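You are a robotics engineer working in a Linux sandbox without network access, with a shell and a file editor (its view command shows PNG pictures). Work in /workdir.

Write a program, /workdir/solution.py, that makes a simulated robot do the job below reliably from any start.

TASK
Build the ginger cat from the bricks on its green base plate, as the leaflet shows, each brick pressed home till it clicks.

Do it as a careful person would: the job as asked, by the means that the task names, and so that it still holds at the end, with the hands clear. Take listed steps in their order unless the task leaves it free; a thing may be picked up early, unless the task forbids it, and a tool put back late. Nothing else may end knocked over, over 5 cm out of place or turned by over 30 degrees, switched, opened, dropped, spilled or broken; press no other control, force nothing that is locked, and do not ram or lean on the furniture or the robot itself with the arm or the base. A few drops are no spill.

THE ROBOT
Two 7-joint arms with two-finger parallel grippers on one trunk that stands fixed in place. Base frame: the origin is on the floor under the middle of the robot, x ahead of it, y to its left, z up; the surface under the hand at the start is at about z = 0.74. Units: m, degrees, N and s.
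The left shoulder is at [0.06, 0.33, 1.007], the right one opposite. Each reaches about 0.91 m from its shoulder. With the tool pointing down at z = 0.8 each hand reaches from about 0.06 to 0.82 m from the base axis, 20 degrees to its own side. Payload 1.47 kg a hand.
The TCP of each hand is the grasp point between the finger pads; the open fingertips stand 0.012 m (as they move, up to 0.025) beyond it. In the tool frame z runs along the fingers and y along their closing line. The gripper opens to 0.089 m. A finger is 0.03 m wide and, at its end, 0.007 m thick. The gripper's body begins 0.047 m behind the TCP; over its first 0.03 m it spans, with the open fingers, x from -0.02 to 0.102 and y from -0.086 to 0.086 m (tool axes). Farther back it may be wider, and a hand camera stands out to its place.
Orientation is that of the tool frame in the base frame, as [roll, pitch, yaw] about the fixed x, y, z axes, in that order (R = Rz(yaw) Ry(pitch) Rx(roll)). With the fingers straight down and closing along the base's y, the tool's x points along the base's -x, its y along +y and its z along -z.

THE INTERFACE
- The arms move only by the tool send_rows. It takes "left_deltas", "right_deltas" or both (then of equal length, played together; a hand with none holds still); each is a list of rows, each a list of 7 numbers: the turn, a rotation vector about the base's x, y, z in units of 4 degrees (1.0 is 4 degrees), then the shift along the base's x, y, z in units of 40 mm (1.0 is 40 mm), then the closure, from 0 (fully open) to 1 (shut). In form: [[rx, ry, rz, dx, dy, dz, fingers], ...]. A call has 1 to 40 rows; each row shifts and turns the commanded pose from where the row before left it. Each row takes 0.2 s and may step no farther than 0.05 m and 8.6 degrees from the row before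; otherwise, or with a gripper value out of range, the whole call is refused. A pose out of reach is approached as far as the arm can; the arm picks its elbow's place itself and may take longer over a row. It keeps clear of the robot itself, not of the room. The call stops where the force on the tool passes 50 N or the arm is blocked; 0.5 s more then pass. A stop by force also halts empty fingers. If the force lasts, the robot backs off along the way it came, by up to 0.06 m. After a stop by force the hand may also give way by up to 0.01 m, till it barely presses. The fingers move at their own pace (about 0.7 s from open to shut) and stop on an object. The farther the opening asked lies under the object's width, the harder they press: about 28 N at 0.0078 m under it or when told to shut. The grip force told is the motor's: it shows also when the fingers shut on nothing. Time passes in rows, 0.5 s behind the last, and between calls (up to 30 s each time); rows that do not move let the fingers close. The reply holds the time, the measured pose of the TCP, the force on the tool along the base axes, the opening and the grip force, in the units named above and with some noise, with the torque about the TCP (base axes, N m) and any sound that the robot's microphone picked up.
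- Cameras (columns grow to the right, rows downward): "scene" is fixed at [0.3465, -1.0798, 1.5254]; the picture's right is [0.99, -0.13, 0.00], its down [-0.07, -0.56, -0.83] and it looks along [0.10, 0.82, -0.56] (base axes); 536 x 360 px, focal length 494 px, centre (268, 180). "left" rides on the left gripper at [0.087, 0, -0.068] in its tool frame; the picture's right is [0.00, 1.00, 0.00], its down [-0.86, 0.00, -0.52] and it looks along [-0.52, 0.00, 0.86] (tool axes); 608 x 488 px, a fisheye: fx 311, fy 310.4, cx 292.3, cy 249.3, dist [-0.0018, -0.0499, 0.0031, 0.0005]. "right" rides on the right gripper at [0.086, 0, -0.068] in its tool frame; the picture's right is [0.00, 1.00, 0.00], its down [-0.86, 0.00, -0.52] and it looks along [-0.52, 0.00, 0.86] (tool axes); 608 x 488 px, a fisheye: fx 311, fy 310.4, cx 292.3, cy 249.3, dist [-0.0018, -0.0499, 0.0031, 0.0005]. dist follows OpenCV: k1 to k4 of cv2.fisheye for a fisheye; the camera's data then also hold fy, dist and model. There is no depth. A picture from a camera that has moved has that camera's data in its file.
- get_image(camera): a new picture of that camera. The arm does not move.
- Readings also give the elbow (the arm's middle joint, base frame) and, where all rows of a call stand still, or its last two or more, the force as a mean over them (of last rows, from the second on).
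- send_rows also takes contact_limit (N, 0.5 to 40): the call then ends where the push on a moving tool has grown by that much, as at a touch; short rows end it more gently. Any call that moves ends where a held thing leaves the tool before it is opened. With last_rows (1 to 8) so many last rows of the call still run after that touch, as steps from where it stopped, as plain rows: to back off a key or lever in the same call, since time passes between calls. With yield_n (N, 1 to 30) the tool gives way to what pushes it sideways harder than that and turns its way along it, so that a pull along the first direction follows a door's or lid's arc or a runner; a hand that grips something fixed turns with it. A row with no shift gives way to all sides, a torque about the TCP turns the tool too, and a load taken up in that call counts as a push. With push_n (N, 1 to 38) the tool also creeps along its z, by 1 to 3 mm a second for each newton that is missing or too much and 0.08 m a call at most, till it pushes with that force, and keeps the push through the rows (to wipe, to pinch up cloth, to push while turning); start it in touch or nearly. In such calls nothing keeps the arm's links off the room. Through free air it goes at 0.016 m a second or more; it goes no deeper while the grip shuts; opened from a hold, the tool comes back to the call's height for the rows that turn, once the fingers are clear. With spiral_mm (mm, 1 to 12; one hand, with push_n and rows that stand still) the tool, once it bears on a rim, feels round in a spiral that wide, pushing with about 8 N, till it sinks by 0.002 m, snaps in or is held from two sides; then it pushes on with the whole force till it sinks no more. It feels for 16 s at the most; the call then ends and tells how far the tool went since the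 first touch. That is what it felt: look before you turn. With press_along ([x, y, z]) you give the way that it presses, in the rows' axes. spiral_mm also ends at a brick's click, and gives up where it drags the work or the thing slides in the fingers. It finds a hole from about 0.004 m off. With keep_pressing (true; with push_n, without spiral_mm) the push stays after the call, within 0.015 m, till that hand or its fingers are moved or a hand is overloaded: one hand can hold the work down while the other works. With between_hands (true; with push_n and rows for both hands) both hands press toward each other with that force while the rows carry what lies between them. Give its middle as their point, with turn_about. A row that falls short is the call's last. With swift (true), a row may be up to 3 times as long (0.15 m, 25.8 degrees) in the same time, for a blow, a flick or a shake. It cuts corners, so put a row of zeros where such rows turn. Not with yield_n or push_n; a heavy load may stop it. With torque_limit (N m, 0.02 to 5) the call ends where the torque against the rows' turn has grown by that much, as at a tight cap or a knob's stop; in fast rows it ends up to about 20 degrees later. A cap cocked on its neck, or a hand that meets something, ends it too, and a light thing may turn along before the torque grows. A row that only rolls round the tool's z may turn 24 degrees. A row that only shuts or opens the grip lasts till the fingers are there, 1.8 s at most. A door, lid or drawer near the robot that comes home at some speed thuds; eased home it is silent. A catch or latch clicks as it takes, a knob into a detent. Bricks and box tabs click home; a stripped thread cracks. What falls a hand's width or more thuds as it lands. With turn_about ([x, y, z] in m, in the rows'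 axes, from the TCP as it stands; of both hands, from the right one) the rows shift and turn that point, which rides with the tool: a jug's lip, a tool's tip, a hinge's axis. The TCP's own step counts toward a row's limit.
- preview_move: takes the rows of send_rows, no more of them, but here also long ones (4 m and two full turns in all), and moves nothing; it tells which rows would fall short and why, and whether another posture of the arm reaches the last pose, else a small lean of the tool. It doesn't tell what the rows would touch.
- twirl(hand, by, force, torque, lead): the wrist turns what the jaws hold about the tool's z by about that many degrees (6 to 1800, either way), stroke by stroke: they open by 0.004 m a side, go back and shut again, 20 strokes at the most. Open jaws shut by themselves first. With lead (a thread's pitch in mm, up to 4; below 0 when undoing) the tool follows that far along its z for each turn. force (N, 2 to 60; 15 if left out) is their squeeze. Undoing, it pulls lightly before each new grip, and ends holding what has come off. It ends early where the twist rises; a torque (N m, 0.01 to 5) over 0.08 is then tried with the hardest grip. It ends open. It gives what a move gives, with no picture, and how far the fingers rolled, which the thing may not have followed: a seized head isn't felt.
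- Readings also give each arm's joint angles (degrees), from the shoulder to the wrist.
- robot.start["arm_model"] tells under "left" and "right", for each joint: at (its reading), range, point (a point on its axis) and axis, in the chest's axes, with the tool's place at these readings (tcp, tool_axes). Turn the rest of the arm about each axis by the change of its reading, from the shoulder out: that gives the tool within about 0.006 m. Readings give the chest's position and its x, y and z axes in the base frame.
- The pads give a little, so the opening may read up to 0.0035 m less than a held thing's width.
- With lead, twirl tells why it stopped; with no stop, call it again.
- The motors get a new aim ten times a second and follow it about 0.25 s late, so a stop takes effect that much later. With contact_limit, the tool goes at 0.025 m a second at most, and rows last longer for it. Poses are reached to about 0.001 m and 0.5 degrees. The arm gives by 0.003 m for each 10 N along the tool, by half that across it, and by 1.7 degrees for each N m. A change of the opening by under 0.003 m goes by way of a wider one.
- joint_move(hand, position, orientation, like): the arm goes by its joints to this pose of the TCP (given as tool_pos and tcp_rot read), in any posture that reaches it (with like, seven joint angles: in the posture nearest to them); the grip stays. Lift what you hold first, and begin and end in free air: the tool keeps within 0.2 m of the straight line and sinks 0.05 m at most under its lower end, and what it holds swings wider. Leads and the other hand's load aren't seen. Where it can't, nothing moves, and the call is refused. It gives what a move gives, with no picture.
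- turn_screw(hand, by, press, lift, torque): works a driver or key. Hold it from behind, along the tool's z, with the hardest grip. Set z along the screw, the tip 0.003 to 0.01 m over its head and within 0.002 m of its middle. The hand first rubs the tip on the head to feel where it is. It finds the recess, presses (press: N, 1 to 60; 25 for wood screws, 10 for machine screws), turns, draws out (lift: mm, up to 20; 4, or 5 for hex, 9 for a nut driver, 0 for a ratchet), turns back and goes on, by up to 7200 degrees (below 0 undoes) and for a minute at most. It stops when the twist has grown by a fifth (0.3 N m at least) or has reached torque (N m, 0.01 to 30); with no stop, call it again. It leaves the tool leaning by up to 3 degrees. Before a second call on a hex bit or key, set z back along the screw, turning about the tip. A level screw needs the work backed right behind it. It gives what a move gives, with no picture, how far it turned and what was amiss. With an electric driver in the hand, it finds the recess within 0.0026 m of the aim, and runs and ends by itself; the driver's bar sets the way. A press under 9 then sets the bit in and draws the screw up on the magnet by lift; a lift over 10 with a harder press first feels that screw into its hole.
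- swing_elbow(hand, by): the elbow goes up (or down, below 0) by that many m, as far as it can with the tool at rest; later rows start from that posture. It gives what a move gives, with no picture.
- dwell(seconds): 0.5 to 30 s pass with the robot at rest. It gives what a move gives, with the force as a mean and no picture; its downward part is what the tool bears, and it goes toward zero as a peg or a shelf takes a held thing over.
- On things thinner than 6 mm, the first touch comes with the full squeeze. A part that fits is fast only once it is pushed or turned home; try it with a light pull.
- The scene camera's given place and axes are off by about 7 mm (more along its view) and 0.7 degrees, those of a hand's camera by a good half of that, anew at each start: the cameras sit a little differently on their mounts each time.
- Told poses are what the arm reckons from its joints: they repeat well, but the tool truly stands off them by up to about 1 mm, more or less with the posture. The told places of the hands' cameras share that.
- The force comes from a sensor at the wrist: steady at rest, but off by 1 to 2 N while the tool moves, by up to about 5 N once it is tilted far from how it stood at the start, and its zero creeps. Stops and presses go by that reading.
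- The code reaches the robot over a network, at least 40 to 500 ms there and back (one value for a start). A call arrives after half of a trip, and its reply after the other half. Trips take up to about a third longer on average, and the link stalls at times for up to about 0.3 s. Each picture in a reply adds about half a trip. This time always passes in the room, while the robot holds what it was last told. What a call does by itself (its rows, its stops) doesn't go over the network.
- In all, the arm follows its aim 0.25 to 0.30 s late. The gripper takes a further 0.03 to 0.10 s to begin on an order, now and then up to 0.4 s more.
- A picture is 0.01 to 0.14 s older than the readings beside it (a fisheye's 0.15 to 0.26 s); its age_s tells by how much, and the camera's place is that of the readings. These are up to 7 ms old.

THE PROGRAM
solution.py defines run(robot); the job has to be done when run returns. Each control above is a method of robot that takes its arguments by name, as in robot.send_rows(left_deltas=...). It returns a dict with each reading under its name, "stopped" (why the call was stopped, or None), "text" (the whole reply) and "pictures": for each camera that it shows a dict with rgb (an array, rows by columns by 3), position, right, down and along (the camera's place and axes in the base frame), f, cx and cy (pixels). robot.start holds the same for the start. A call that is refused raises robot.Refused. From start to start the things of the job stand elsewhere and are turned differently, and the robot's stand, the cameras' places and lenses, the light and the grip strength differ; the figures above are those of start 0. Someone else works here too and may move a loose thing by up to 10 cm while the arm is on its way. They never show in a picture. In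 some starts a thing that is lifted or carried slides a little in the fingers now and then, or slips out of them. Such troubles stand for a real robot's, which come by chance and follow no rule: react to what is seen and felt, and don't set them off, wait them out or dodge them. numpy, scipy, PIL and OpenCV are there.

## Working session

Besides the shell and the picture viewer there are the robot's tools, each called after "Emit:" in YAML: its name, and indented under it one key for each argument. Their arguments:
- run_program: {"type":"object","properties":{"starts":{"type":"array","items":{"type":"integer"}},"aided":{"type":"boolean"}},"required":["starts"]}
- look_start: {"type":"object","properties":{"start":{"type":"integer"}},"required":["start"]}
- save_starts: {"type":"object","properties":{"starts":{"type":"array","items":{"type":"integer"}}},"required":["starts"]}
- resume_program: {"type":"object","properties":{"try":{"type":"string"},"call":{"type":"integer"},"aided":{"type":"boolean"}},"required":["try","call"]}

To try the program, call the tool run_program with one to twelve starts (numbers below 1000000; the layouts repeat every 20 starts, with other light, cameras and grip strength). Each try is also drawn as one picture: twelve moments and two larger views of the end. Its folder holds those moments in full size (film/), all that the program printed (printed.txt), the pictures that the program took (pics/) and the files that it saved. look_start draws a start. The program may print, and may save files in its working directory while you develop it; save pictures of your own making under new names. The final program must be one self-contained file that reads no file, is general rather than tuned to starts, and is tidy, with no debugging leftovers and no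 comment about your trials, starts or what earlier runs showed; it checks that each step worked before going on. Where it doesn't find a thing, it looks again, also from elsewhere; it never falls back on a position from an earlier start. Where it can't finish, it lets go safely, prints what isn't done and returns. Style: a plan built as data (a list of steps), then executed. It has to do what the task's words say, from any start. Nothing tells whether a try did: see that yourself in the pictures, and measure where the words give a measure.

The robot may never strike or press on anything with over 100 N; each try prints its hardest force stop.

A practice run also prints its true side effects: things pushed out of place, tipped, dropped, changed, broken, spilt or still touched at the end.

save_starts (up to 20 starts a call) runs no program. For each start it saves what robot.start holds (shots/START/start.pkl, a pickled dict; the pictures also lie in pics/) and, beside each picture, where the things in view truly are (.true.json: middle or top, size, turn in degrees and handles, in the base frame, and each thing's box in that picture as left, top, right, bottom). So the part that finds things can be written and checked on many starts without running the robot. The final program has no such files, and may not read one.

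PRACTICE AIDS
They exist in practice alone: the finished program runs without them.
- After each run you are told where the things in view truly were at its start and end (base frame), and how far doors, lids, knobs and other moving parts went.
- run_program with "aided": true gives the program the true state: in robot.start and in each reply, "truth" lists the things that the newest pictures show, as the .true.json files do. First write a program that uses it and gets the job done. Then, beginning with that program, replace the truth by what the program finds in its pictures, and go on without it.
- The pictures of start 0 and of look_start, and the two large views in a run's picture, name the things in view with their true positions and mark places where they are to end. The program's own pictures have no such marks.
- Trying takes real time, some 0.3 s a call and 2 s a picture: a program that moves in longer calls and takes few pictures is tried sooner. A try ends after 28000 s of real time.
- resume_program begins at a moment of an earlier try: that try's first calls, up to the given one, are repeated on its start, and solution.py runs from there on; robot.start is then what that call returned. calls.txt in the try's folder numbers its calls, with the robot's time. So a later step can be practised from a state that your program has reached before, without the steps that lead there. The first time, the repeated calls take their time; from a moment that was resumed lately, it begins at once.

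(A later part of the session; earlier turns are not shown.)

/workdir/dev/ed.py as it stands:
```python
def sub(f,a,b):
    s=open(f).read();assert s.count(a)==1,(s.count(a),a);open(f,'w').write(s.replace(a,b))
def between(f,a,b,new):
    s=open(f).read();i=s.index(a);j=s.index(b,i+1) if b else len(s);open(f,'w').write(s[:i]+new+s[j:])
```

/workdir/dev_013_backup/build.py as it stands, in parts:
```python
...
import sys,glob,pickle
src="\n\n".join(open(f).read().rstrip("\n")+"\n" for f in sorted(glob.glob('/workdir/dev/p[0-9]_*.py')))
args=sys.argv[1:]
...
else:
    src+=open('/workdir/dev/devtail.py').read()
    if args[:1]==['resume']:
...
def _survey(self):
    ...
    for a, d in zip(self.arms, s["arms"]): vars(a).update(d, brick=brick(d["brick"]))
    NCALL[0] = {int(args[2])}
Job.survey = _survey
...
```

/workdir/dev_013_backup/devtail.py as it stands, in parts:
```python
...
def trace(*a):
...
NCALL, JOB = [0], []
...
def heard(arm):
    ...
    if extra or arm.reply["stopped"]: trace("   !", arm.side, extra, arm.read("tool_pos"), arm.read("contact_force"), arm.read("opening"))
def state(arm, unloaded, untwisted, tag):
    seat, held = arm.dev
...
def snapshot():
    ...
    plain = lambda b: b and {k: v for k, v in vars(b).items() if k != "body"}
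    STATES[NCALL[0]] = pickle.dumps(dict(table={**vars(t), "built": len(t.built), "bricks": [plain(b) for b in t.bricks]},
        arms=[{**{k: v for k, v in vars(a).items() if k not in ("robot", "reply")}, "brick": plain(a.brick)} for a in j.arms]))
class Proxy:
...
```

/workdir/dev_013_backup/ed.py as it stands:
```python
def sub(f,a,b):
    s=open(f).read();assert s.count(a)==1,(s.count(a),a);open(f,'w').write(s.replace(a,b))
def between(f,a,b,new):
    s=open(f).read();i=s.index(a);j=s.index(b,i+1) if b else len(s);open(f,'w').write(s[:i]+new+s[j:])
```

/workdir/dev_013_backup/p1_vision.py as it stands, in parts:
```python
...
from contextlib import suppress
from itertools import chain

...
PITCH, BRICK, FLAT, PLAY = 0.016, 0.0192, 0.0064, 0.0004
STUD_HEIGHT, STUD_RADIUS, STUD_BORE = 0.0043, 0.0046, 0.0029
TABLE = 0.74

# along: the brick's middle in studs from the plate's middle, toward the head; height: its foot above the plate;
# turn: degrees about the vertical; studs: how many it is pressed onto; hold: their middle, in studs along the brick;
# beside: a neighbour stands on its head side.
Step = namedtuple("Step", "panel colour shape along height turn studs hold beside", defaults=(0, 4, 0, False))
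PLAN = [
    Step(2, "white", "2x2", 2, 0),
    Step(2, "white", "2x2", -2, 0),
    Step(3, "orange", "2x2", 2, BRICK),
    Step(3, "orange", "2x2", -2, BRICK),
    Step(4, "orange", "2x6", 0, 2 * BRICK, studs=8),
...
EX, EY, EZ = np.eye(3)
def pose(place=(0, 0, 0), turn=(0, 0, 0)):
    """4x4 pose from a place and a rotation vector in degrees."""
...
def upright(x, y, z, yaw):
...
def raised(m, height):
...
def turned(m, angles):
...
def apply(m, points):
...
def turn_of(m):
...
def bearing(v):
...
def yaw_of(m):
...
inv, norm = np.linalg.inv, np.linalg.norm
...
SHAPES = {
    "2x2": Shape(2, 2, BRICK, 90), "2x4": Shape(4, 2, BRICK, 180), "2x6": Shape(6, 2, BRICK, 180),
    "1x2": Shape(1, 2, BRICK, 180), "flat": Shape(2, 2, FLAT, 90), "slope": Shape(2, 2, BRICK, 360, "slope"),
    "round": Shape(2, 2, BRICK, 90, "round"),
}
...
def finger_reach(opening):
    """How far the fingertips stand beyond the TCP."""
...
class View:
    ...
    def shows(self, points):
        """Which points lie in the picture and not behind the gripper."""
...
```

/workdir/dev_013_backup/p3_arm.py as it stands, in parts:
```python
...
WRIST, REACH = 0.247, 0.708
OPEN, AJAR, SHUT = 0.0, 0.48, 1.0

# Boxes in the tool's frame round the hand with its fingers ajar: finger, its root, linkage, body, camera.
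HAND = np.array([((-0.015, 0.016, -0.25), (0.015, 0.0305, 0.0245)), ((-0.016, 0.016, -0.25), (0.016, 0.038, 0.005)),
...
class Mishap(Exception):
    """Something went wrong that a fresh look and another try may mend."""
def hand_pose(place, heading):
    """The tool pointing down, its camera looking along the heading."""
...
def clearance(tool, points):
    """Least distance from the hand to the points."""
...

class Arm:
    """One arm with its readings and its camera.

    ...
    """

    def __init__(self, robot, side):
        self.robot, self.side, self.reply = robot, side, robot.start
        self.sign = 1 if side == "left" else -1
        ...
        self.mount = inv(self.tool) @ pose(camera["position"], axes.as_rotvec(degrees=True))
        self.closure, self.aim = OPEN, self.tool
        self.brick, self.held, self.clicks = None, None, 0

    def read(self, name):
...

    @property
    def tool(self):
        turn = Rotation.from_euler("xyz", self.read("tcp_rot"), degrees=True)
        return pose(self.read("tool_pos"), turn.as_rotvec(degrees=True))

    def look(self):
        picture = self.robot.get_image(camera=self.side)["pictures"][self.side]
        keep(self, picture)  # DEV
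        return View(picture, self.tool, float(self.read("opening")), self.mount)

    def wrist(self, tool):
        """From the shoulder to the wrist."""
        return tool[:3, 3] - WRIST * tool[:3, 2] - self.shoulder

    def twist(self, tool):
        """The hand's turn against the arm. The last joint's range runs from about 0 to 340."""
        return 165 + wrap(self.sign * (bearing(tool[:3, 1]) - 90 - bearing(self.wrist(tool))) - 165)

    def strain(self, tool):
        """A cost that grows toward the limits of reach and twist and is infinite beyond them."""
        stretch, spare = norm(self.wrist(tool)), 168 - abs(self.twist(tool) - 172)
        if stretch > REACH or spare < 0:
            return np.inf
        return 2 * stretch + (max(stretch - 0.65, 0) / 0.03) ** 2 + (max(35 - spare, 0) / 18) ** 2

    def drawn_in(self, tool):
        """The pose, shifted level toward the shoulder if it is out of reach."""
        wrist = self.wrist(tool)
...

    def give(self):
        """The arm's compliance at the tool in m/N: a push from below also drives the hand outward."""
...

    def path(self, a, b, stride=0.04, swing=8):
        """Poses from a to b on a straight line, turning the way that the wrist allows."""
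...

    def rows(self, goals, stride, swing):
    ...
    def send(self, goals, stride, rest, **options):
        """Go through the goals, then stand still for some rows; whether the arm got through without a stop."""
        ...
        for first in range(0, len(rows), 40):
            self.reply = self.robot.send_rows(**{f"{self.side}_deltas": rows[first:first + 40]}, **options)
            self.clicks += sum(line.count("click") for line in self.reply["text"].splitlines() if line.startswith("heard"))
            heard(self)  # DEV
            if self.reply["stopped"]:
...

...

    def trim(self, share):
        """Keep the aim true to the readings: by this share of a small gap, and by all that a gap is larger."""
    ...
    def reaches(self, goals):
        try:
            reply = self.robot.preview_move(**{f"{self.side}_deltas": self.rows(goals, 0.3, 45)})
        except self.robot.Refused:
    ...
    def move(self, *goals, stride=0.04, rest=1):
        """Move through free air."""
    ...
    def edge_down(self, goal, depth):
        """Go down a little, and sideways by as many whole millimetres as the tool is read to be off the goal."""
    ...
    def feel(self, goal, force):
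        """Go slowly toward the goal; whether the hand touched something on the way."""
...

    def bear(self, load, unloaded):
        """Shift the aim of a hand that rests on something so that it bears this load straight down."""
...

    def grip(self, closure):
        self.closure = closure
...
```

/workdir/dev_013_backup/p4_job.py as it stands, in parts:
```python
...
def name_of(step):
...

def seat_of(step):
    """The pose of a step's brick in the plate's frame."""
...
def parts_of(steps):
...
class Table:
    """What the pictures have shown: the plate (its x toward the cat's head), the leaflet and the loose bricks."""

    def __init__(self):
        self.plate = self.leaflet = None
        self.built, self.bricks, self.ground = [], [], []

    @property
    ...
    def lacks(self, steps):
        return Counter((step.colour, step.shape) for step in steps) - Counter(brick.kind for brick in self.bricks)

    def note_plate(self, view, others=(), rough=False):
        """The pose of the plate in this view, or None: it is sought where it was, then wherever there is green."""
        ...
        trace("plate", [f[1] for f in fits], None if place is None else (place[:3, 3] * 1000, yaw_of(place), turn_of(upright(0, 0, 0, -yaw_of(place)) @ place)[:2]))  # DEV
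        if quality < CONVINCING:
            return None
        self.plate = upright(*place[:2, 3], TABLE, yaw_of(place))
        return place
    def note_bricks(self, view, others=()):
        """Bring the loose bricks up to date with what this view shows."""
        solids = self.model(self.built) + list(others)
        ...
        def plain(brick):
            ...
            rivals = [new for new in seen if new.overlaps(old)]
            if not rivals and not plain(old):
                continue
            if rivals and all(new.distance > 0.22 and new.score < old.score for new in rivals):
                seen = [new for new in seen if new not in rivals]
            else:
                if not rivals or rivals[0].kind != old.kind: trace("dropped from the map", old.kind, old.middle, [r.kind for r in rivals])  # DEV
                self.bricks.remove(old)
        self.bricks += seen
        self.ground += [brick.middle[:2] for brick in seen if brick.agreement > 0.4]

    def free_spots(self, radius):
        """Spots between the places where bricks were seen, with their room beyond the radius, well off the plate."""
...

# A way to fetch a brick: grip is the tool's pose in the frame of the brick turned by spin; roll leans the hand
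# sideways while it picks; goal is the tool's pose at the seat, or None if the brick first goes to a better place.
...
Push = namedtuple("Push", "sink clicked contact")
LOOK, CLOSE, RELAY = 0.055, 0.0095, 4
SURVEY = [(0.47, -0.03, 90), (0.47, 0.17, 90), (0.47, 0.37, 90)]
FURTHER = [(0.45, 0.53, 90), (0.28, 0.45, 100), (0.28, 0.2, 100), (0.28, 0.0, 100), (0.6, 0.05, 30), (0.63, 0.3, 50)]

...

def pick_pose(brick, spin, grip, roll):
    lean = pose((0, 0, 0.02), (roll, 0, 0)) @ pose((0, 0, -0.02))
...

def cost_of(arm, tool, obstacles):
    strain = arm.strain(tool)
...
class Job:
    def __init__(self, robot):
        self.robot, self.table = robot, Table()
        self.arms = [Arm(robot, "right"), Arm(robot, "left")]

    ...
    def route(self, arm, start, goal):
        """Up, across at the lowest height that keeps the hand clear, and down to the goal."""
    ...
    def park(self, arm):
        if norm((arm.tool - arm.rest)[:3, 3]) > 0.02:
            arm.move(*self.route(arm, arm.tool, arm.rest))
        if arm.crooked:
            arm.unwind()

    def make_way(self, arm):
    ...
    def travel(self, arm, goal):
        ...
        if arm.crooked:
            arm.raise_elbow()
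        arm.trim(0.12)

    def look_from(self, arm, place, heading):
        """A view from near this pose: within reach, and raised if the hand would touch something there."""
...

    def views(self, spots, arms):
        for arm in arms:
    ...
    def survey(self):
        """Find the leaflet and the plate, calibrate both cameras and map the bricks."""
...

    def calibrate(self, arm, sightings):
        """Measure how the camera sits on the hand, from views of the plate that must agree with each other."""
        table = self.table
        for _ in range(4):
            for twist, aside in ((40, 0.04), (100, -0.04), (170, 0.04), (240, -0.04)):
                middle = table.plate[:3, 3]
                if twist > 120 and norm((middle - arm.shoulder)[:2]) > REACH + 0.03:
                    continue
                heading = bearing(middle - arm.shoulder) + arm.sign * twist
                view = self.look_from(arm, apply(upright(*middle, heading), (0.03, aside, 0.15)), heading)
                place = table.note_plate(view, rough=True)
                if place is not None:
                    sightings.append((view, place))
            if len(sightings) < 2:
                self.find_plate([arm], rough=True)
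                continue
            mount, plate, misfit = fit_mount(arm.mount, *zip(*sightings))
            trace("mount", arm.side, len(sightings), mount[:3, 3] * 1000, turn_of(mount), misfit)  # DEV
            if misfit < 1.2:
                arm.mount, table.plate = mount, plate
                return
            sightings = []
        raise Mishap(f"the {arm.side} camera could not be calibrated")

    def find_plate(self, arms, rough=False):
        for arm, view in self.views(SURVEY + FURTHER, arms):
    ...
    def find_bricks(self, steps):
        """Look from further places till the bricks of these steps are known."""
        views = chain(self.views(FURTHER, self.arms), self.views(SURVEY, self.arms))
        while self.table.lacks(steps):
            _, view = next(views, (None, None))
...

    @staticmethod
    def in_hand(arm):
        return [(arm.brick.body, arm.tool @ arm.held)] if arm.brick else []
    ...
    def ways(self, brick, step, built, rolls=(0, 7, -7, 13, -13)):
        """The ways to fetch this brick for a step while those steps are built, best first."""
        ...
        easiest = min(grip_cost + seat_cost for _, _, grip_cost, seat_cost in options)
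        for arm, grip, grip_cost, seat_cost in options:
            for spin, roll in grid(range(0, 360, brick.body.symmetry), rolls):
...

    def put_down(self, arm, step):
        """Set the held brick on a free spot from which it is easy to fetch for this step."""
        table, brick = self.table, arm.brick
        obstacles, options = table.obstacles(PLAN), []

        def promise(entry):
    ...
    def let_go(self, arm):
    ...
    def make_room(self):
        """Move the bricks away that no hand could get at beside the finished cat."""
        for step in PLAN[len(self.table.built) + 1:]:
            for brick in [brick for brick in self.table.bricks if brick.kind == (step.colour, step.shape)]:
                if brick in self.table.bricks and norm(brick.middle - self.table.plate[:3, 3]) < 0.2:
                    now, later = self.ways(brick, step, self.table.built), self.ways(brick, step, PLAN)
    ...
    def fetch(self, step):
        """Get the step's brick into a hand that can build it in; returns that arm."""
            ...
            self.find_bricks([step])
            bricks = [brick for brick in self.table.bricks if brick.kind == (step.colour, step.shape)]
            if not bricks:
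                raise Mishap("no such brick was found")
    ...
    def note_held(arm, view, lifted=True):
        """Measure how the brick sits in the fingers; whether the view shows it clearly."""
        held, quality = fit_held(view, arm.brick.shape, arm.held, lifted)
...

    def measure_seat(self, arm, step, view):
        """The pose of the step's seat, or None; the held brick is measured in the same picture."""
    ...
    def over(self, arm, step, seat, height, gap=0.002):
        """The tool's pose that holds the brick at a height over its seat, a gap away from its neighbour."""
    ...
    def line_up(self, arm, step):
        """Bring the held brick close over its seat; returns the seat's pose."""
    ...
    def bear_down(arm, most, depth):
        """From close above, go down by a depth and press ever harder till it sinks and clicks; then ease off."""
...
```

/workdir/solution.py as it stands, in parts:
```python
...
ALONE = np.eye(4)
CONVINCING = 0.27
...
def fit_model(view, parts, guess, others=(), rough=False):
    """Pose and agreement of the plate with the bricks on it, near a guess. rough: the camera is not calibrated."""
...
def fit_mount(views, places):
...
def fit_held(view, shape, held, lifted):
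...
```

```bash
cd /workdir; cat > /tmp/e3.py <<'E'
import sys; sys.path.insert(0,'/workdir/dev')
from ed import *
f='/workdir/dev/p3_arm.py'
sub(f,'''class Arm:
    """One''','''class Ears:
    """Counts the bricks that are home: a brick clicks as it goes home and pops as it comes loose."""

    def __init__(self):
        self.home = 0

    def listen(self, reply):
        for line in reply["text"].splitlines():
            if line.startswith("heard"):
                self.home += line.count("click") - line.count("pop")
        return reply


class Arm:
    """One''')
sub(f,'''    def __init__(self, robot, side):
        self.robot, self.side, self.reply = robot, side, robot.start''','''    def __init__(self, robot, ears, side):
        self.robot, self.ears, self.side, self.reply = robot, ears, side, robot.start''')
sub(f,'''        self.closure, self.aim = OPEN, self.tool
        self.brick, self.held, self.clicks = None, None, 0
''','''        self.closure, self.aim = OPEN, self.tool
        self.brick = self.held = None
''')
sub(f,'''        picture = self.robot.get_image(camera=self.side)["pictures"][self.side]
''','''        picture = other(self.robot.get_image(camera=self.side))["pictures"][self.side]
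''')
between(f,'    def give(self)','    def path','')
sub(f,'''            self.reply = self.robot.send_rows(**{f"{self.side}_deltas": rows[first:first + 40]}, **options)
            self.clicks += sum(line.count("click") for line in self.reply["text"].splitlines() if line.startswith("heard"))
''','''            options[f"{self.side}_deltas"] = rows[first:first + 40]
            self.reply = self.ears.listen(self.robot.send_rows(**options))
''')
between(f,'    @property\n    def crooked','    def trim','''    @property
    def wound_up(self):
        """Whether the joints of the shoulder have wandered far from their plain posture."""
        return abs(self.read("joint angles")[2]) > 50

    def raise_elbow(self):
        """Bring the elbow back above the arm if it has sunk aside."""
        angles = abs(self.read("joint angles"))
        if angles[4] > 20 and angles[2] < 85:
            trace("elbow", self.side, self.read("joint angles").round(), self.read("tool_pos"))  # DEV
            with suppress(self.robot.Refused):
                self.reply = self.ears.listen(self.robot.swing_elbow(hand=self.side, by=0.2))
                heard(self); trace("   ->", self.read("joint angles").round(), (self.tool - self.aim)[:3, 3] * 1000, self.reply["clock"])  # DEV
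                self.send([], 0, 2)

    def unwind(self):
        """At the place of rest, take the plain posture again."""
        if abs(self.read("joint angles")[2]) > 20:
            angles = Rotation.from_matrix(self.rest[:3, :3]).as_euler("xyz", degrees=True)
            trace("unwind", self.side, self.read("joint angles").round())  # DEV
            with suppress(self.robot.Refused):
                self.reply = self.ears.listen(self.robot.joint_move(
                    hand=self.side, position=self.rest[:3, 3].tolist(), orientation=angles.tolist(), like=PLAIN_POSTURE))
                self.aim = self.tool
                heard(self); trace("   ->", self.read("joint angles").round())  # DEV

''')
sub(f,'''OPEN, AJAR, SHUT = 0.0, 0.48, 1.0
''','''OPEN, AJAR, SHUT = 0.0, 0.48, 1.0
PLAIN_POSTURE = [-29, -35, 0, 140, 0, 75, -120]
''')
sub(f,'''reply = self.robot.preview_move(**{f"{self.side}_deltas": self.rows(goals, 0.3, 45)})''','''reply = other(self.robot.preview_move(**{f"{self.side}_deltas": self.rows(goals, 0.3, 45)}))''')
between(f,'    def bear(','    def grip','''    def bear(self, load, before, unloaded):
        """Change the load with which the hand bears straight down on something, from the one asked before.

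        The arm is a spring: a load from below also drives the hand outward and tilts it. The aim makes up for that.
        """
        wrist = self.wrist(self.aim)
        square, axes = wrist[:2] @ wrist[:2], upright(0, 0, 0, bearing(wrist))[:3, :3]
        excess = (self.read("contact_force") - unloaded - load * EZ) @ axes
        shift = axes @ (excess * (0.26, 1.6 * square, 0.3 + 1.2 * square) - 0.26 * (load - before) * EX) / 1000
        lean = 0.047 * (load - before) * axes[:, 1]
        self.send([pose(self.aim[:3, 3] + shift, lean) @ pose(turn=turn_of(self.aim))], 0.002, 2)

''')

f='/workdir/dev/p4_job.py'
sub(f,'''        self.built, self.bricks, self.ground = [], [], []
''','''        self.built, self.bricks, self.ground, self.clues = [], [], [], []
''')
sub(f,'''    """What the pictures have shown: the plate (its x toward the cat's head), the leaflet and the loose bricks."""
''','''    """What the pictures have shown: the plate (its x toward the cat's head), the leaflet and the loose bricks.

    ground: spots where bricks have lain, so that there is table; clues: spots where one went missing.
    """
''')
sub(f,'''        return Counter((step.colour, step.shape) for step in steps) - Counter(brick.kind for brick in self.bricks)
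''','''        return Counter(map(kind_of, steps)) - Counter(brick.kind for brick in self.bricks if brick.sure)

    def doubts(self):
        """The bricks whose colour is unclear, or of whose kind there are more than the plan has left."""
        spare = Counter(brick.kind for brick in self.bricks) - Counter(map(kind_of, PLAN[len(self.built):]))
        return [brick for brick in self.bricks if spare[brick.kind] or not brick.sure]

    def stock(self, step):
        return [brick for brick in self.bricks if brick.kind == kind_of(step) and brick.sure]
''')
sub(f,'''def seat_of(step):''','''def kind_of(step):
    return step.colour, step.shape


def seat_of(step):''')
sub(f,'''        if quality < CONVINCING:
            return None
        self.plate''','''        if quality < CONVINCING or (quality < 0.36 and norm((view.eye - place[:3, 3])[:2]) > 0.17):
            return None
        self.plate''')
sub(f,'''            if not rivals and not plain(old):
                continue
''','''            if not rivals and not plain(old):
                continue
            for new in rivals:
                if new.shape == old.shape and norm(new.middle - old.middle) < 0.008:
                    new.votes = old.votes = {colour: new.votes[colour] + 0.7 * old.votes[colour] for colour in COLOURS}
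''')
sub(f,'''        self.ground += [brick.middle[:2] for brick in seen if brick.agreement > 0.4]
''','''        self.ground += [brick.middle[:2] for brick in seen if brick.agreement > 0.4]
        return seen
''')
sub(f,'''with what this view shows."""''','''with what this view shows; returns those that it shows."""''')
between(f,'# A way to fetch a brick','LOOK, CLOSE','''# A way to fetch a brick: grip is the tool's pose in the brick's frame, pick its pose on the table, and goal its pose
# at the seat, or None if the brick first goes to a better place.
Way = namedtuple("Way", "cost arm brick grip pick goal")
''')
between(f,'def pick_pose','def cost_of','''def rolled(grip, roll):
    """The grip with the hand leaning sideways, to reach farther or past something."""
    lean = pose((0, 0, 0.02), (roll, 0, 0)) @ pose((0, 0, -0.02))
    return raised(grip @ lean, 0.016 * np.sin(np.radians(abs(roll))))


def picks_of(brick, grip):
    return [place @ grip for place in turned(brick.place, range(0, 360, brick.body.symmetry))]


''')
sub(f,'''        self.robot, self.table = robot, Table()
        self.arms = [Arm(robot, "right"), Arm(robot, "left")]''','''        self.robot, self.table, self.ears = robot, Table(), Ears()
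        self.arms = [Arm(robot, self.ears, side) for side in ("right", "left")]''')
sub(f,'''        if arm.crooked:
            arm.unwind()
''','''        arm.unwind()
''')
sub(f,'''        if arm.crooked:
            arm.raise_elbow()
''','''        arm.raise_elbow()
''')
sub(f,'''    def views(self, spots, arms):''','''    def look_at(self, arm, spot, twist, aside=0.0):
        heading = bearing(spot[:2] - arm.shoulder[:2]) + arm.sign * twist
        return self.look_from(arm, apply(upright(*spot[:2], TABLE, heading), (0.03, aside, 0.15)), heading)

    def close_views(self, spots):
        for spot in spots:
            arm = min(self.arms, key=lambda arm: norm(spot[:2] - arm.shoulder[:2]))
            for twist in (90, 220):
                yield arm, self.look_at(arm, spot, twist)

    def views(self, spots, arms):''')
between(f,'    def calibrate','    def find_plate','''    def calibrate(self, arm, sightings):
        """Measure how the camera sits on the hand, from views of the plate that must agree with each other."""
        table = self.table
        for tolerance in (0.45, 0.55, 0.7, 1.0):
            near = norm((table.plate[:3, 3] - arm.shoulder)[:2]) < REACH + 0.03
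            for twist, aside in zip((40, 100, 170, 240) if near else (15, 40, 65, 90), (0.04, -0.04, 0.04, -0.04)):
                view = self.look_at(arm, table.plate[:3, 3], twist, aside)
                place = table.note_plate(view, rough=True)
                if place is not None:
                    sightings.append((view, place))
            if len(sightings) < 2:
                self.find_plate([arm], rough=True)
            while len(sightings) >= (4 if near else 3):
                mount, plate, misfits = fit_mount(arm.mount, *zip(*sightings))
                trace("mount", arm.side, len(sightings), mount[:3, 3] * 1000, turn_of(mount), misfits)  # DEV
                if max(misfits) < tolerance:
                    arm.mount, table.plate = mount, plate
                    return
                del sightings[np.argmax(misfits) if max(misfits) < 3 else 0]
        raise Mishap(f"the {arm.side} camera could not be calibrated")

''')
sub(f,'''        views = chain(self.views(FURTHER, self.arms), self.views(SURVEY, self.arms))
''','''        spots = self.table.clues[:-3:-1] + [brick.middle for brick in self.table.doubts()]
        views = chain(self.close_views(spots), self.views(FURTHER, self.arms), self.views(SURVEY, self.arms))
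''')
between(f,'        for arm, grip, grip_cost, seat_cost in options:','    def put_down','''        for (arm, square, grip_cost, seat_cost), roll in product(options, rolls):
            grip = rolled(square, roll)
            for pick in picks_of(brick, grip):
                cost = grip_cost + (roll / 5) ** 2 + cost_of(arm, pick, obstacles)
                ways.append(Way(cost + easiest + RELAY, arm, brick, grip, pick, None))
                if roll == 0:
                    ways.append(Way(cost + seat_cost, arm, brick, grip, pick, seat @ grip))
        return sorted((way for way in ways if way.cost < np.inf), key=lambda way: way.cost)

    def choose(self, ways):
        """The first of the ways that the arm can follow to its end."""
        for way in ways[:20]:
            arm = way.arm
            onward = [] if way.goal is None else self.route(arm, way.pick, way.goal)
            for afresh in sorted({bool(arm.wound_up), not arm.resting}):
                self.make_way(None if afresh else arm)
                if arm.reaches(self.route(arm, arm.tool, way.pick) + onward):
                    trace("way", way.cost, arm.side, way.brick.kind, way.brick.middle, "twist", arm.twist(way.pick), None if way.goal is None else arm.twist(way.goal), "lean", np.degrees(np.arcsin(way.grip[:2, 2])))  # DEV
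                    return way
        raise Mishap("no hand can get at the brick")

    def pick(self, way):
        """Look at the brick from close by, grip it and lift it."""
        arm, table = way.arm, self.table
        arm.closure = AJAR
        self.travel(arm, arm.drawn_in(raised(way.pick, LOOK)))
        seen = table.note_bricks(arm.look())
        if way.brick in table.bricks:
            table.bricks.remove(way.brick)
        brick = next((b for b in seen if b.kind == way.brick.kind and norm(b.middle - way.brick.middle) < 0.008), None)
        if brick is None or not brick.sure:
            table.clues.append(way.brick.middle)
            raise Mishap("the brick is not where it was seen")
        tool = min(picks_of(brick, way.grip), key=lambda pick: norm(turn_of(pick @ inv(way.pick))))
        trace("close-up", (brick.middle - way.brick.middle) * 1000, turn_of(tool @ inv(way.pick))[2], brick.agreement, "room", clearance(tool, table.obstacles(table.built, brick)), np.array(list(brick.votes.values())))  # DEV
        if norm(turn_of(tool @ inv(way.pick))) > 10 or clearance(tool, table.obstacles(table.built, brick)) < 0.001:
            raise Mishap("the brick cannot be gripped as planned")
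        arm.move(raised(tool, 0.03), stride=0.02)
        if arm.feel(tool, 6):
            raise Mishap("the fingers met something beside the brick")
        arm.grip(SHUT)
        trace("gripped", arm.read("opening"), arm.read("gripper_force"), arm.read("contact_force"), (inv(tool) @ arm.tool)[:3, 3] * 1000, turn_of(inv(tool) @ arm.tool))  # DEV
        off = inv(arm.tool) @ tool
        meant = pose(off[:3, 3] * (1, 0, 1), turn_of(off) * EY) @ inv(way.grip)
        arm.brick, arm.held = brick, meant
        if (abs(arm.read("opening") - 2 * brick.body.half[1]) > 0.003 or not self.note_held(arm, arm.look(), lifted=False)
                or norm((arm.held - meant)[:3, 3]) > 0.004):
            self.let_go(arm)
            raise Mishap("the fingers did not close on the brick's sides")
        table.bricks.remove(brick)
        arm.move(arm.drawn_in(raised(tool, 0.03)), stride=0.015)

''')
sub(f,'''            for afresh in sorted({bool(arm.wound_up), not arm.resting}):
''','''            for afresh in [True] if arm.wound_up or arm.resting else [False, True]:
''')
sub(f,'''        if norm((arm.tool - arm.rest)[:3, 3]) > 0.02:
''','''        if not arm.resting:
''')
sub('/workdir/dev/p3_arm.py','''    @property
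    def wound_up''','''    @property
    def resting(self):
        return norm((self.tool - self.rest)[:3, 3]) < 0.02

    @property
    def wound_up''')
sub('/workdir/dev/p1_vision.py','from itertools import chain','from itertools import chain, product')
sub(f,'''        obstacles, options = table.obstacles(PLAN), []
''','''        obstacles, options = table.obstacles(PLAN), [(200, place) for place in picks_of(brick, ALONE)]
''')
sub(f,'''            for brick in [brick for brick in self.table.bricks if brick.kind == (step.colour, step.shape)]:
''','''            for brick in self.table.stock(step):
''')
sub(f,'''            bricks = [brick for brick in self.table.bricks if brick.kind == (step.colour, step.shape)]
''','''            bricks = self.table.stock(step)
''')
between(f,'        """Measure how the brick sits in the fingers','    def measure_seat','''        """Measure how the brick sits in the fingers; whether it sits square."""
        arm.held, square = fit_held(view, arm.brick.shape, arm.held, lifted)
        return square

''')
between(f,'    @staticmethod\n    def bear_down',None,'''    def bear_down(self, arm, most, wanted):
        """From 2 mm above a touch, press ever harder till so many bricks are home, then ease off.

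        Returns the point on which the load bore.
        """
        unloaded, untwisted = arm.read("contact_force"), arm.read("moment")
        arm.send([raised(arm.aim, -0.004)], 0.0012, 2)
        state(arm, unloaded, untwisted, "touch")  # DEV
        loads = [0, 4, *np.linspace(7, most, 4), most]
        for before, load in zip(loads, loads[1:]):
            arm.bear(load, before, unloaded)
            state(arm, unloaded, untwisted, load)  # DEV
            if self.ears.home >= wanted:
                break
        force, moment = arm.read("contact_force") - unloaded, arm.read("moment") - untwisted
        contact = arm.tool[:3, 3] + (np.cross(EZ, moment) - 0.028 * force) / max(force[2], 5)
        arm.bear(1, load, unloaded)
        state(arm, unloaded, untwisted, "eased")  # DEV
        return contact

    def press(self, arm, step, seat):
        """Lower the held brick onto its studs, along its neighbour's side if it has one, and press."""
        goal = self.over(arm, step, seat, 0.0083, -0.0002)
        arm.move(goal, stride=0.002, rest=2)
        arm.dev = seat, arm.held; state(arm, 0, 0, "hover")  # DEV
        for _ in range(2):
            arm.edge_down(goal, 0.001)
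            state(arm, 0, 0, "edge")  # DEV
        if norm((arm.tool - goal)[:2, 3]) > 0.0025 or norm(turn_of(inv(goal) @ arm.tool)) > 1.5:
            raise Mishap("the arm does not reach the seat")
        return self.bear_down(arm, step.force, len(self.table.built) + 1)

    def sticks(self, arm, view, lift):
        """Whether the plate has come up with the held brick."""
        lying, lifted = (fit_model(view, parts_of(self.table.built), raised(self.table.plate, z), self.in_hand(arm))
                         for z in (0, lift))
        trace("sticks?", lying[1], lying[0][2, 3] * 1000, lifted[1], lifted[0][2, 3] * 1000, arm.read("contact_force"))  # DEV
        return lifted[1] > max(lying[1] - 0.02, CONVINCING) and lifted[0][2, 3] > TABLE + 0.002

    def sunk(self, arm, step):
        """Whether a picture shows the held brick well down on its studs."""
        view = arm.look()
        self.note_held(arm, view)
        plate = self.table.note_plate(view, self.in_hand(arm))
        if plate is not None: d = inv(plate @ seat_of(step)) @ view.tool @ arm.held; trace("seated?", d[:3, 3] * 1000, turn_of(d), "")  # DEV
        return plate is not None and norm((view.tool @ arm.held - plate @ seat_of(step))[:3, 3]) < 0.0022

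    def set_on(self, arm, step):
        """Get the held brick onto its studs.

        A brick that misses rests on the studs with the wall that is too far in, so the next aim is toward that wall.
        """
        seat, aside = self.line_up(arm, step), np.zeros(3)
        for _ in range(4):
            contact = self.press(arm, step, seat @ pose(aside))
            if self.ears.home > len(self.table.built) or self.sunk(arm, step):
                return
            contact = apply(inv(arm.tool @ arm.held), contact) * (1, 1, 0) - step.hold * PITCH * EX
            trace("push", "miss", contact[:2] * 1000, "aside", aside[:2] * 1000)  # DEV
            aside += 0.0006 * contact / max(norm(contact), 0.005)
            rested = arm.aim
            arm.move(raised(rested, 0.007), stride=0.002, rest=2)
            view = arm.look()
            if self.sticks(arm, view, 0.0055):
                arm.send([rested], 0.002, 1)
                return
            before, seat = seat, self.measure_seat(arm, step, view)
            if seat is None or norm((seat - before)[:3, 3]) > 0.004:
                seat = self.line_up(arm, step)
        raise Mishap("the brick did not go onto its studs")

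    def thumb(self, arm, step, along):
        """Press on top of a built brick with the tips of the shut fingers, if they can get there."""
        table, seat = self.table, self.table.plate @ seat_of(step)
        spot = apply(seat, (along, 0, SHAPES[step.shape].height + STUD_HEIGHT))
        obstacles = table.obstacles(table.built)
        if obstacles[norm(obstacles[:, :2] - spot[:2], axis=1) < 0.021, 2].max() > spot[2] + 0.001:
            return
        tool = min((hand_pose(spot + finger_reach(0) * EZ, yaw_of(seat) + heading) for heading in (0, 180)),
                   key=lambda tool: cost_of(arm, raised(tool, 0.004), obstacles) + norm(turn_of(tool @ inv(arm.tool))) / 90)
        if cost_of(arm, raised(tool, 0.004), obstacles) == np.inf:
            return
        self.travel(arm, raised(tool, 0.02))
        if table.note_plate(arm.look()) is None or norm((table.plate @ seat_of(step) - seat)[:3, 3]) > 0.003:
            return
        arm.grip(SHUT)
        arm.move(raised(tool, 0.005), stride=0.003, rest=2)
        arm.dev = seat, inv(tool) @ seat; trace("thumb", name_of(step))  # DEV
        self.bear_down(arm, min(step.force + 3, 24), len(table.built))
        arm.move(raised(tool, 0.02), stride=0.005)
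        arm.grip(AJAR)

    def firm_up(self, arm):
        """Press on the tops of the model, the newest first, till every built brick has clicked home."""
        for step in reversed(self.table.built):
            for along in THUMB_SPOTS.get(step.shape, [0]):
                if self.ears.home < len(self.table.built):
                    self.thumb(arm, step, along)

    def add(self, step):
        """Fetch the step's brick and press it home."""
        arm = self.fetch(step)
        self.ears.home = min(self.ears.home, len(self.table.built))
        self.set_on(arm, step)
        self.table.built.append(step)
        self.let_go(arm)
        self.table.note_plate(arm.look())
        self.firm_up(arm)
        if self.ears.home < len(self.table.built): print(f"{name_of(step)}: ledger {self.ears.home} of {len(self.table.built)}")  # DEV

    def free_hands(self):
        for arm in self.arms:
            if arm.brick and arm.read("opening") < 0.004:
                self.table.clues.append(arm.tool[:3, 3])
                arm.brick = None
            if arm.brick:
                self.put_down(arm, next(step for step in PLAN[len(self.table.built):] if kind_of(step) == arm.brick.kind))
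            arm.closure = min(arm.closure, AJAR)

    def build(self):
        self.survey()
        for step in PLAN:
            for tries_left in reversed(range(8)):
                try:
                    trace("==", name_of(step))  # DEV
                    self.free_hands()
                    if step not in self.table.built:
                        if step.height == 2 * BRICK:
                            self.make_room()
                        self.add(step)
                    break
                except Mishap as mishap:
                    print(f"{name_of(step)}: {mishap}")
                    trace("MISHAP", mishap)  # DEV
                    if "no such" in str(mishap): raise  # DEV
                    if not tries_left:
                        raise

    def finish(self):
        """Let go of whatever is held, draw both hands back and tell what is not done."""
        with suppress(Mishap, self.robot.Refused):
            self.free_hands()
        for arm in self.arms:
            with suppress(Mishap, self.robot.Refused):
                self.park(arm)
        missing, loose = PLAN[len(self.table.built):], len(self.table.built) - self.ears.home
        if missing:
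            print("Not built:", ", ".join(map(name_of, missing)))
        if loose > 0:
            print(f"Not heard to click home: {loose} of the built bricks")
        if not missing and loose <= 0:
            print("The cat is built, and every brick has clicked home.")


def run(robot):
    job = Job(robot)
    try:
        job.build()
    except (Mishap, robot.Refused) as trouble:
        print("Stopped:", trouble)
    job.finish()
''')
sub(f,'''LOOK, CLOSE, RELAY = 0.055, 0.0095, 4
''','''LOOK, CLOSE, RELAY = 0.055, 0.0095, 4
THUMB_SPOTS = {"2x6": [-2 * PITCH, 2 * PITCH], "slope": [0.6 * PITCH]}
''')
f='/workdir/dev/p1_vision.py'
between(f,"# along: the brick's","PLAN = [","""# along: the brick's middle in studs from the plate's middle, toward the head; height: its foot above the plate;
# turn: degrees about the vertical; force: the most that it is pressed with, in N; hold: the middle of the studs that
# it goes onto, in studs from its own; beside: a neighbour stands on its head side.
Step = namedtuple("Step", "panel colour shape along height turn force hold beside", defaults=(0, 18, 0, False))
""")
s=open(f).read().replace('studs=8','force=28').replace('studs=2','force=12'); open(f,'w').write(s)
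f='/workdir/dev/devtail.py'
sub(f,'def state(','''def other(reply):
    for l in reply["text"].splitlines():
        if l.startswith("heard"): trace("   OTHER", l.replace("heard:", "sound"))
    return reply
def state(''')
sub(f,'not in ("robot", "reply")}','not in ("robot", "reply", "ears")}')
sub(f,'pickle.dumps(dict(table=','pickle.dumps(dict(home=j.ears.home, table=')
sub('/workdir/dev/build.py','    NCALL[0] = {','    self.ears.home = s["home"]\n    NCALL[0] = {')
E
python /tmp/e3.py && python dev/build.py && python -m pyflakes solution.py 2>/dev/null | head; grep -n "studs\b" dev/p4_job.py; grep -n "\.colour\b" dev/p[234]*.py
```

```text
1547 lines
468:        """Lower the held brick onto its studs, along its neighbour's side if it has one, and press."""
487:        """Whether a picture shows the held brick well down on its studs."""
495:        """Get the held brick onto its studs.
497:        A brick that misses rests on the studs with the wall that is too far in, so the next aim is toward that wall.
516:        raise Mishap("the brick did not go onto its studs")
dev/p4_job.py:4:    return f"{step.colour} {step.shape} of panel {step.panel}"
dev/p4_job.py:8:    return step.colour, step.shape
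```

```bash
cd /workdir; cat > /tmp/e4.py <<'E'
import sys; sys.path.insert(0,'/workdir/dev')
from ed import *
f='/workdir/dev/p4_job.py'
between(f,'    def thumb(','    def add(','''    def thumb(self, step, along):
        """Press on top of a built brick with the tips of the shut fingers, if they can get there."""
        table, seat = self.table, self.table.plate @ seat_of(step)
        spot = apply(seat, (along, 0, SHAPES[step.shape].height + STUD_HEIGHT))
        obstacles = table.obstacles(table.built)
        tools = [hand_pose(spot + (finger_reach(0) + 0.005) * EZ, yaw_of(seat) + heading) for heading in (0, 180)]
        cost, arm, tool = min(((cost_of(arm, tool, obstacles) + norm(tool - arm.tool), arm, tool)
                               for arm, tool in product(self.arms, tools)), key=lambda option: option[0])
        if cost == np.inf or obstacles[norm(obstacles[:, :2] - spot[:2], axis=1) < 0.021, 2].max() > spot[2] + 0.001:
            return
        self.travel(arm, raised(tool, 0.015))
        if table.note_plate(arm.look()) is None or norm((table.plate @ seat_of(step) - seat)[:3, 3]) > 0.003:
            raise Mishap("the plate is not where it was seen")
        arm.grip(SHUT)
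        arm.move(tool, stride=0.003, rest=2)
        arm.dev = seat, inv(raised(tool, -.005)) @ seat; trace("thumb", name_of(step))  # DEV
        self.bear_down(arm, min(step.force + 3, 24), len(table.built))
        arm.move(raised(tool, 0.015), stride=0.005)
        arm.grip(AJAR)

    def firm_up(self):
        """Press on the tops of the model, the newest first, till every built brick has clicked home."""
        for step in reversed(self.table.built):
            for along in THUMB_SPOTS.get(step.shape, [0]):
                if self.ears.home < len(self.table.built):
                    self.thumb(step, along)

''')
sub(f,'''        self.firm_up(arm)
        if self.ears.home < len(self.table.built): print(f"{name_of(step)}: ledger {self.ears.home} of {len(self.table.built)}")  # DEV
''','')
sub(f,'''                        self.add(step)
''','''                        self.add(step)
                    self.firm_up()
                    if self.ears.home != len(self.table.built): print(f"{name_of(step)}: ledger {self.ears.home} of {len(self.table.built)}")  # DEV
''')
E
python /tmp/e4.py && python dev/build.py
```

```text
1546 lines
```

Emit:
run_program:
  starts: [125,131]

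```text
start 125: the program ran to its end; ended at 1294 s after 710 calls; force stops 0; side effects: none; picture: runs/015_start125/film.png
truly, at the start (base frame, m): green base plate middle [0.669, -0.024, 0.745], turned 93.0 degrees; white two-by-two brick middle [0.436, -0.054, 0.752], turned 124.0 degrees; white two-by-two brick middle [0.519, -0.045, 0.752], turned 149.0 degrees; orange two-by-two brick middle [0.648, 0.097, 0.752], turned 56.0 degrees; orange two-by-two brick middle [0.491, -0.131, 0.752], turned 81.0 degrees; orange two-by-six brick middle [0.461, 0.245, 0.752], turned 148.0 degrees; orange two-by-two brick middle [0.435, -0.413, 0.752], turned -23.0 degrees; brown two-by-two brick middle [0.623, -0.222, 0.752], turned -98.0 degrees; white two-by-two brick middle [0.355, 0.045, 0.752], turned -147.0 degrees; orange two-by-two brick middle [0.54, -0.236, 0.752], turned 39.0 degrees; red two-by-two building plate middle [0.405, -0.125, 0.745], turned 171.0 degrees; brown two-by-two brick middle [0.465, 0.355, 0.752], turned -4.0 degrees; white two-by-four brick middle [0.434, 0.135, 0.752], turned -130.0 degrees; light green one-by-two brick middle [0.501, 0.019, 0.752], turned -73.0 degrees; orange two-by-two brick middle [0.736, 0.3, 0.752], turned -8.0 degrees; light green one-by-two brick middle [0.323, 0.148, 0.752], turned 22.0 degrees
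truly, at the end (base frame, m): green base plate middle [0.674, -0.023, 0.745], turned 91.0 degrees; white two-by-two brick middle [0.675, -0.055, 0.758], turned -89.0 degrees; white two-by-two brick middle [0.675, -0.055, 0.816], turned -89.0 degrees; orange two-by-two brick middle [0.674, 0.009, 0.777], turned 1.0 degrees; orange two-by-two brick middle [0.674, 0.009, 0.816], turned 1.0 degrees; orange two-by-six brick middle [0.674, -0.023, 0.796], turned 91.0 degrees; orange two-by-two brick middle [0.675, -0.055, 0.777], turned -179.0 degrees; brown two-by-two brick middle [0.674, -0.023, 0.816], turned 1.0 degrees; white two-by-two brick middle [0.673, 0.009, 0.758], turned -179.0 degrees; orange two-by-two brick middle [0.675, -0.055, 0.861], turned -89.0 degrees; brown two-by-two brick middle [0.673, 0.025, 0.854], turned -89.0 degrees; white two-by-four brick middle [0.675, -0.055, 0.841], turned 91.0 degrees; orange two-by-two brick middle [0.673, 0.025, 0.835], turned -89.0 degrees; light green one-by-two brick middle [0.676, -0.079, 0.86], turned 1.0 degrees; orange two-by-two sloped brick middle [0.676, -0.071, 0.88], turned 91.0 degrees; orange two-by-two sloped brick middle [0.675, -0.039, 0.88], turned -89.0 degrees
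orange 2x6 of panel 4: the brick did not go onto its studs
orange 2x2 of panel 5: the brick did not go onto its studs
orange slope of panel 9: the brick is not where it was seen
The cat is built, and every brick has clicked home.
built 18 calls 710 pics 134 real 1221 cpu 151

start 131: the program ran to its end; ended at 1208 s after 579 calls; force stops 0; side effects: none; picture: runs/015_start131/film.png
truly, at the start (base frame, m): green base plate middle [0.681, -0.275, 0.745], turned 84.0 degrees; white two-by-two brick middle [0.609, -0.496, 0.752], turned 156.0 degrees; white two-by-two brick middle [0.546, -0.414, 0.752], turned -164.0 degrees; orange two-by-two brick middle [0.488, -0.078, 0.752], turned -118.0 degrees; orange two-by-two brick middle [0.566, -0.222, 0.752], turned 24.0 degrees; orange two-by-six brick middle [0.634, 0.16, 0.752], turned -162.0 degrees; orange two-by-two brick middle [0.583, -0.077, 0.752], turned 17.0 degrees; brown two-by-two brick middle [0.416, -0.135, 0.752], turned 118.0 degrees; white two-by-two brick middle [0.423, 0.107, 0.752], turned 33.0 degrees; orange two-by-two brick middle [0.452, -0.276, 0.752], turned -98.0 degrees; red two-by-two building plate middle [0.649, 0.034, 0.745], turned -123.0 degrees; brown two-by-two brick middle [0.718, -0.062, 0.752], turned 121.0 degrees; white two-by-four brick middle [0.454, 0.026, 0.752], turned -71.0 degrees; light green one-by-two brick middle [0.636, -0.037, 0.752], turned -93.0 degrees; orange two-by-two brick middle [0.494, -0.144, 0.752], turned 72.0 degrees; light green one-by-two brick middle [0.552, -0.133, 0.752], turned -6.0 degrees
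truly, at the end (base frame, m): green base plate middle [0.677, -0.278, 0.745], turned 83.0 degrees; white two-by-two brick middle [0.672, -0.309, 0.816], turned -7.0 degrees; white two-by-two brick middle [0.673, -0.309, 0.758], turned -7.0 degrees; orange two-by-two brick middle [0.68, -0.246, 0.777], turned -97.0 degrees; orange two-by-two brick middle [0.682, -0.23, 0.835], turned 173.0 degrees; orange two-by-six brick middle [0.676, -0.278, 0.796], turned -97.0 degrees; orange two-by-two brick middle [0.672, -0.309, 0.861], turned -97.0 degrees; brown two-by-two brick middle [0.676, -0.278, 0.816], turned -7.0 degrees; white two-by-two brick middle [0.68, -0.246, 0.758], turned 173.0 degrees; orange two-by-two brick middle [0.672, -0.309, 0.777], turned 83.0 degrees; red two-by-two building plate middle [0.672, -0.309, 0.828], turned -97.0 degrees; brown two-by-two brick middle [0.682, -0.23, 0.854], turned 173.0 degrees; white two-by-four brick middle [0.672, -0.309, 0.841], turned 83.0 degrees; light green one-by-two brick middle [0.675, -0.285, 0.86], turned 173.0 degrees; orange two-by-two brick middle [0.68, -0.246, 0.816], turned -7.0 degrees; light green one-by-two brick middle [0.669, -0.333, 0.861], turned 173.0 degrees
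The cat is built, and every brick has clicked home.
built 18 calls 579 pics 117 real 1129 cpu 135
```

```bash
cd /workdir; export OMP_NUM_THREADS=1; python dev/sumr.py 015; grep -h OTHER runs/015*/trace.txt | head -3; grep -h " mount " runs/015*/trace.txt | cut -c1-170; python dev/presses.py 015_start125 True | cut -c1-190
```

```text
015_start125 net 18 o2x6:149 Lxxxx | o2x6:218 PR! | o2x2:308 Lxxxx | o2x2:383 PL! | oslope:606 R | oslope:609 LPR!
015_start131 net 18 o2x6:139 LPR! | o2x2:235 Rx! | l1x2:425 Rx! | oslope:463 LPR! | oslope:511 LPR!
27/9 mount left 6 [87.85 2.51 -78.03] [-23.49 -24.56 87.66] (0.41 0.697 0.592 0.232 0.429 0.467)
27/9 mount left 5 [90.76 1.89 -76.83] [-24.22 -25.06 87.74] (0.384 0.499 0.113 0.365 0.367)
27/9 mount left 4 [90.42 1.73 -77.23] [-24.19 -24.98 87.70] (0.295 0.185 0.398 0.254)
39/13 mount right 5 [76.94 -0.52 -61.71] [-24.91 -23.42 88.07] (0.677 0.375 0.522 0.423 0.446)
39/13 mount right 4 [78.93 2.92 -60.77] [-24.64 -24.54 87.59] (0.195 0.198 0.1 0.076)
29/9 mount left 4 [85.52 2.15 -66.21] [-24.64 -24.83 87.56] (0.226 0.179 0.16 0.113)
39/13 mount right 6 [89.63 -3.98 -66.49] [-25.88 -24.89 87.33] (0.755 0.442 0.25 0.358 0.365 0.432)
39/13 mount right 5 [85.65 -2.07 -67.63] [-24.68 -24.44 87.53] (0.162 0.181 0.241 0.138 0.163)
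015_start125
53/17 w2x22 p xy-0.1,0.7 3.2/3 3.3/2 3.0/8 2.8/10 0.5/10! 0.3/2 tilt0.2,0.2 at-3,-7 
83/22 w2x22 p xy0.1,0.0 2.9/2 3.0/3 2.6/8 2.3/9 -0.7/10! -0.6/2 tilt0.1,-0.1 at-4,-4 
112/27 o2x23 p xy0.0,-0.5 3.5/2 3.4/3 3.2/7 2.8/10 0.3/10! 0.2/4 tilt0.3,-0.1 at-4,-9 
138/32 o2x23 p xy0.1,-0.1 2.7/1 2.3/3 1.7/7 -0.2/8 -1.1/13! -0.9/3 tilt0.0,-0.1 at-3,-3 
163/37 o2x64 p xy0.1,0.6 3.7/2 3.8/4 3.8/6 3.7/14 3.5/19 3.0/28 3.0/27 3.1/4 tilt0.3,-0.3 at-6,0 [-0.13 0.51 3.68] [0.13 -0.07
177/39 o2x64 p xy-0.1,0.2 3.7/3 3.7/5 3.7/6 3.7/13 3.5/22 3.5/26 3.4/28 3.5/4 tilt0.5,-0.1 at-5,0 [-1.02 -0.40 3.86] [0.03 0.00
191/41 o2x64 p xy0.6,0.7 3.9/3 3.9/4 3.9/7 3.9/14 3.9/20 3.8/28 3.8/27 3.8/4 tilt0.2,-0.1 at-6,-3 [-0.56 0.81 4.01] [0.04 0.02
205/43 o2x64 p xy0.3,0.9 4.1/3 4.0/4 3.9/6 4.0/13 3.9/21 3.9/29 3.9/27 4.0/4 tilt0.2,-0.1 at-4,-3 [-2.37 -0.42 4.02] [0.14 0.03
241/50 o2x64 p xy0.3,0.3 3.9/2 3.6/5 3.5/6 3.0/14 2.6/20 -0.1/25! 0.3/-0 tilt0.0,0.0 at-3,1 
268/55 w2x25 p xy0.0,0.6 3.4/2 3.4/3 3.0/8 2.6/10 -0.1/11! -0.2/2 tilt0.2,-0.0 at4,-5 
297/60 b2x25 p xy0.4,-0.1 3.4/2 3.2/2 3.1/7 2.9/10 0.1/11! 0.2/4 tilt-0.0,-0.1 at9,-8 
328/65 o2x25 p xy0.6,-0.2 3.3/1 3.3/4 3.3/7 3.3/10 3.3/14 3.2/17 3.2/18 3.2/3 tilt0.1,-0.3 at-6,-8 [0.43 -0.30 3.24] [0.62 -0.24
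342/67 o2x25 p xy0.6,0.2 3.3/1 3.3/4 3.3/7 3.3/10 3.3/14 3.3/16 3.2/20 3.2/4 tilt0.2,-0.3 at-5,-6 [0.48 -0.33 3.26] [0.42 -0.20
356/69 o2x25 p xy-0.0,-0.2 3.5/1 3.4/4 3.5/6 3.4/11 3.4/12 3.2/18 3.3/17 3.4/3 tilt0.0,-0.5 at10,-4 [-0.79 -1.21 3.55] [0.49 0.04
370/71 o2x25 p xy0.4,-0.1 3.7/1 3.7/4 3.6/6 3.6/11 3.6/14 3.5/17 3.5/20 3.5/3 tilt0.2,-0.6 at1,-3 [-0.32 -1.56 3.33] [0.19 -0.07
408/78 o2x25 p xy-0.1,0.6 3.0/2 2.9/3 2.8/6 2.7/11 2.7/14 2.6/16 -1.9/12! -1.9/4 tilt0.1,-0.1 at0,-9 
437/83 rflat6 p xy0.3,0.6 4.1/2 3.6/4 3.3/7 3.2/8 0.4/12! 0.3/1 tilt0.1,-0.1 at6,-6 
464/88 o2x26 p xy-0.2,-0.1 2.6/1 2.2/3 -0.5/5 -1.0/7! -1.1/3 tilt0.2,0.0 at1,-10 
491/93 w2x47 p xy0.1,-0.1 3.5/1 3.2/4 3.1/6 0.5/7! 0.3/2 tilt-0.1,0.0 at1,-1 
519/98 b2x27 p xy-0.1,-0.2 3.5/2 3.3/3 2.9/8 2.7/9 -0.0/10! 0.2/4 tilt0.2,0.0 at-3,-5 
547/103 l1x28 p xy0.3,0.6 3.4/3 3.1/4 2.7/6 0.2/5! 0.3/1 tilt0.1,0.2 at-8,9 
571/108 o2x28 p xy0.1,0.4 3.5/2 3.5/3 3.1/7 2.6/10 0.1/10! 0.1/4 tilt0.3,-0.1 at-3,-4 
596/113 l1x28 p xy0.5,-0.3 3.4/1 2.8/4 1.6/4 0.2/7! 0.2/2 tilt0.0,-0.0 at1,-8 
644/122 oslope9 p xy0.1,0.2 4.0/2 3.7/3 3.4/7 3.2/10 -0.1/11! 0.2/3 tilt0.0,-0.2 at0,2 
673/127 oslope9 p xy0.6,0.3 3.9/1 3.8/1 2.3/8 -0.3/7! -0.1/3 tilt0.0,-0.1 at-13,-14 
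698/132 wround9 p xy-0.2,0.0 3.7/0 3.0/3 2.5/8 2.5/9 -0.1/12! -0.3/3 tilt0.2,0.2 at4,-8 
```

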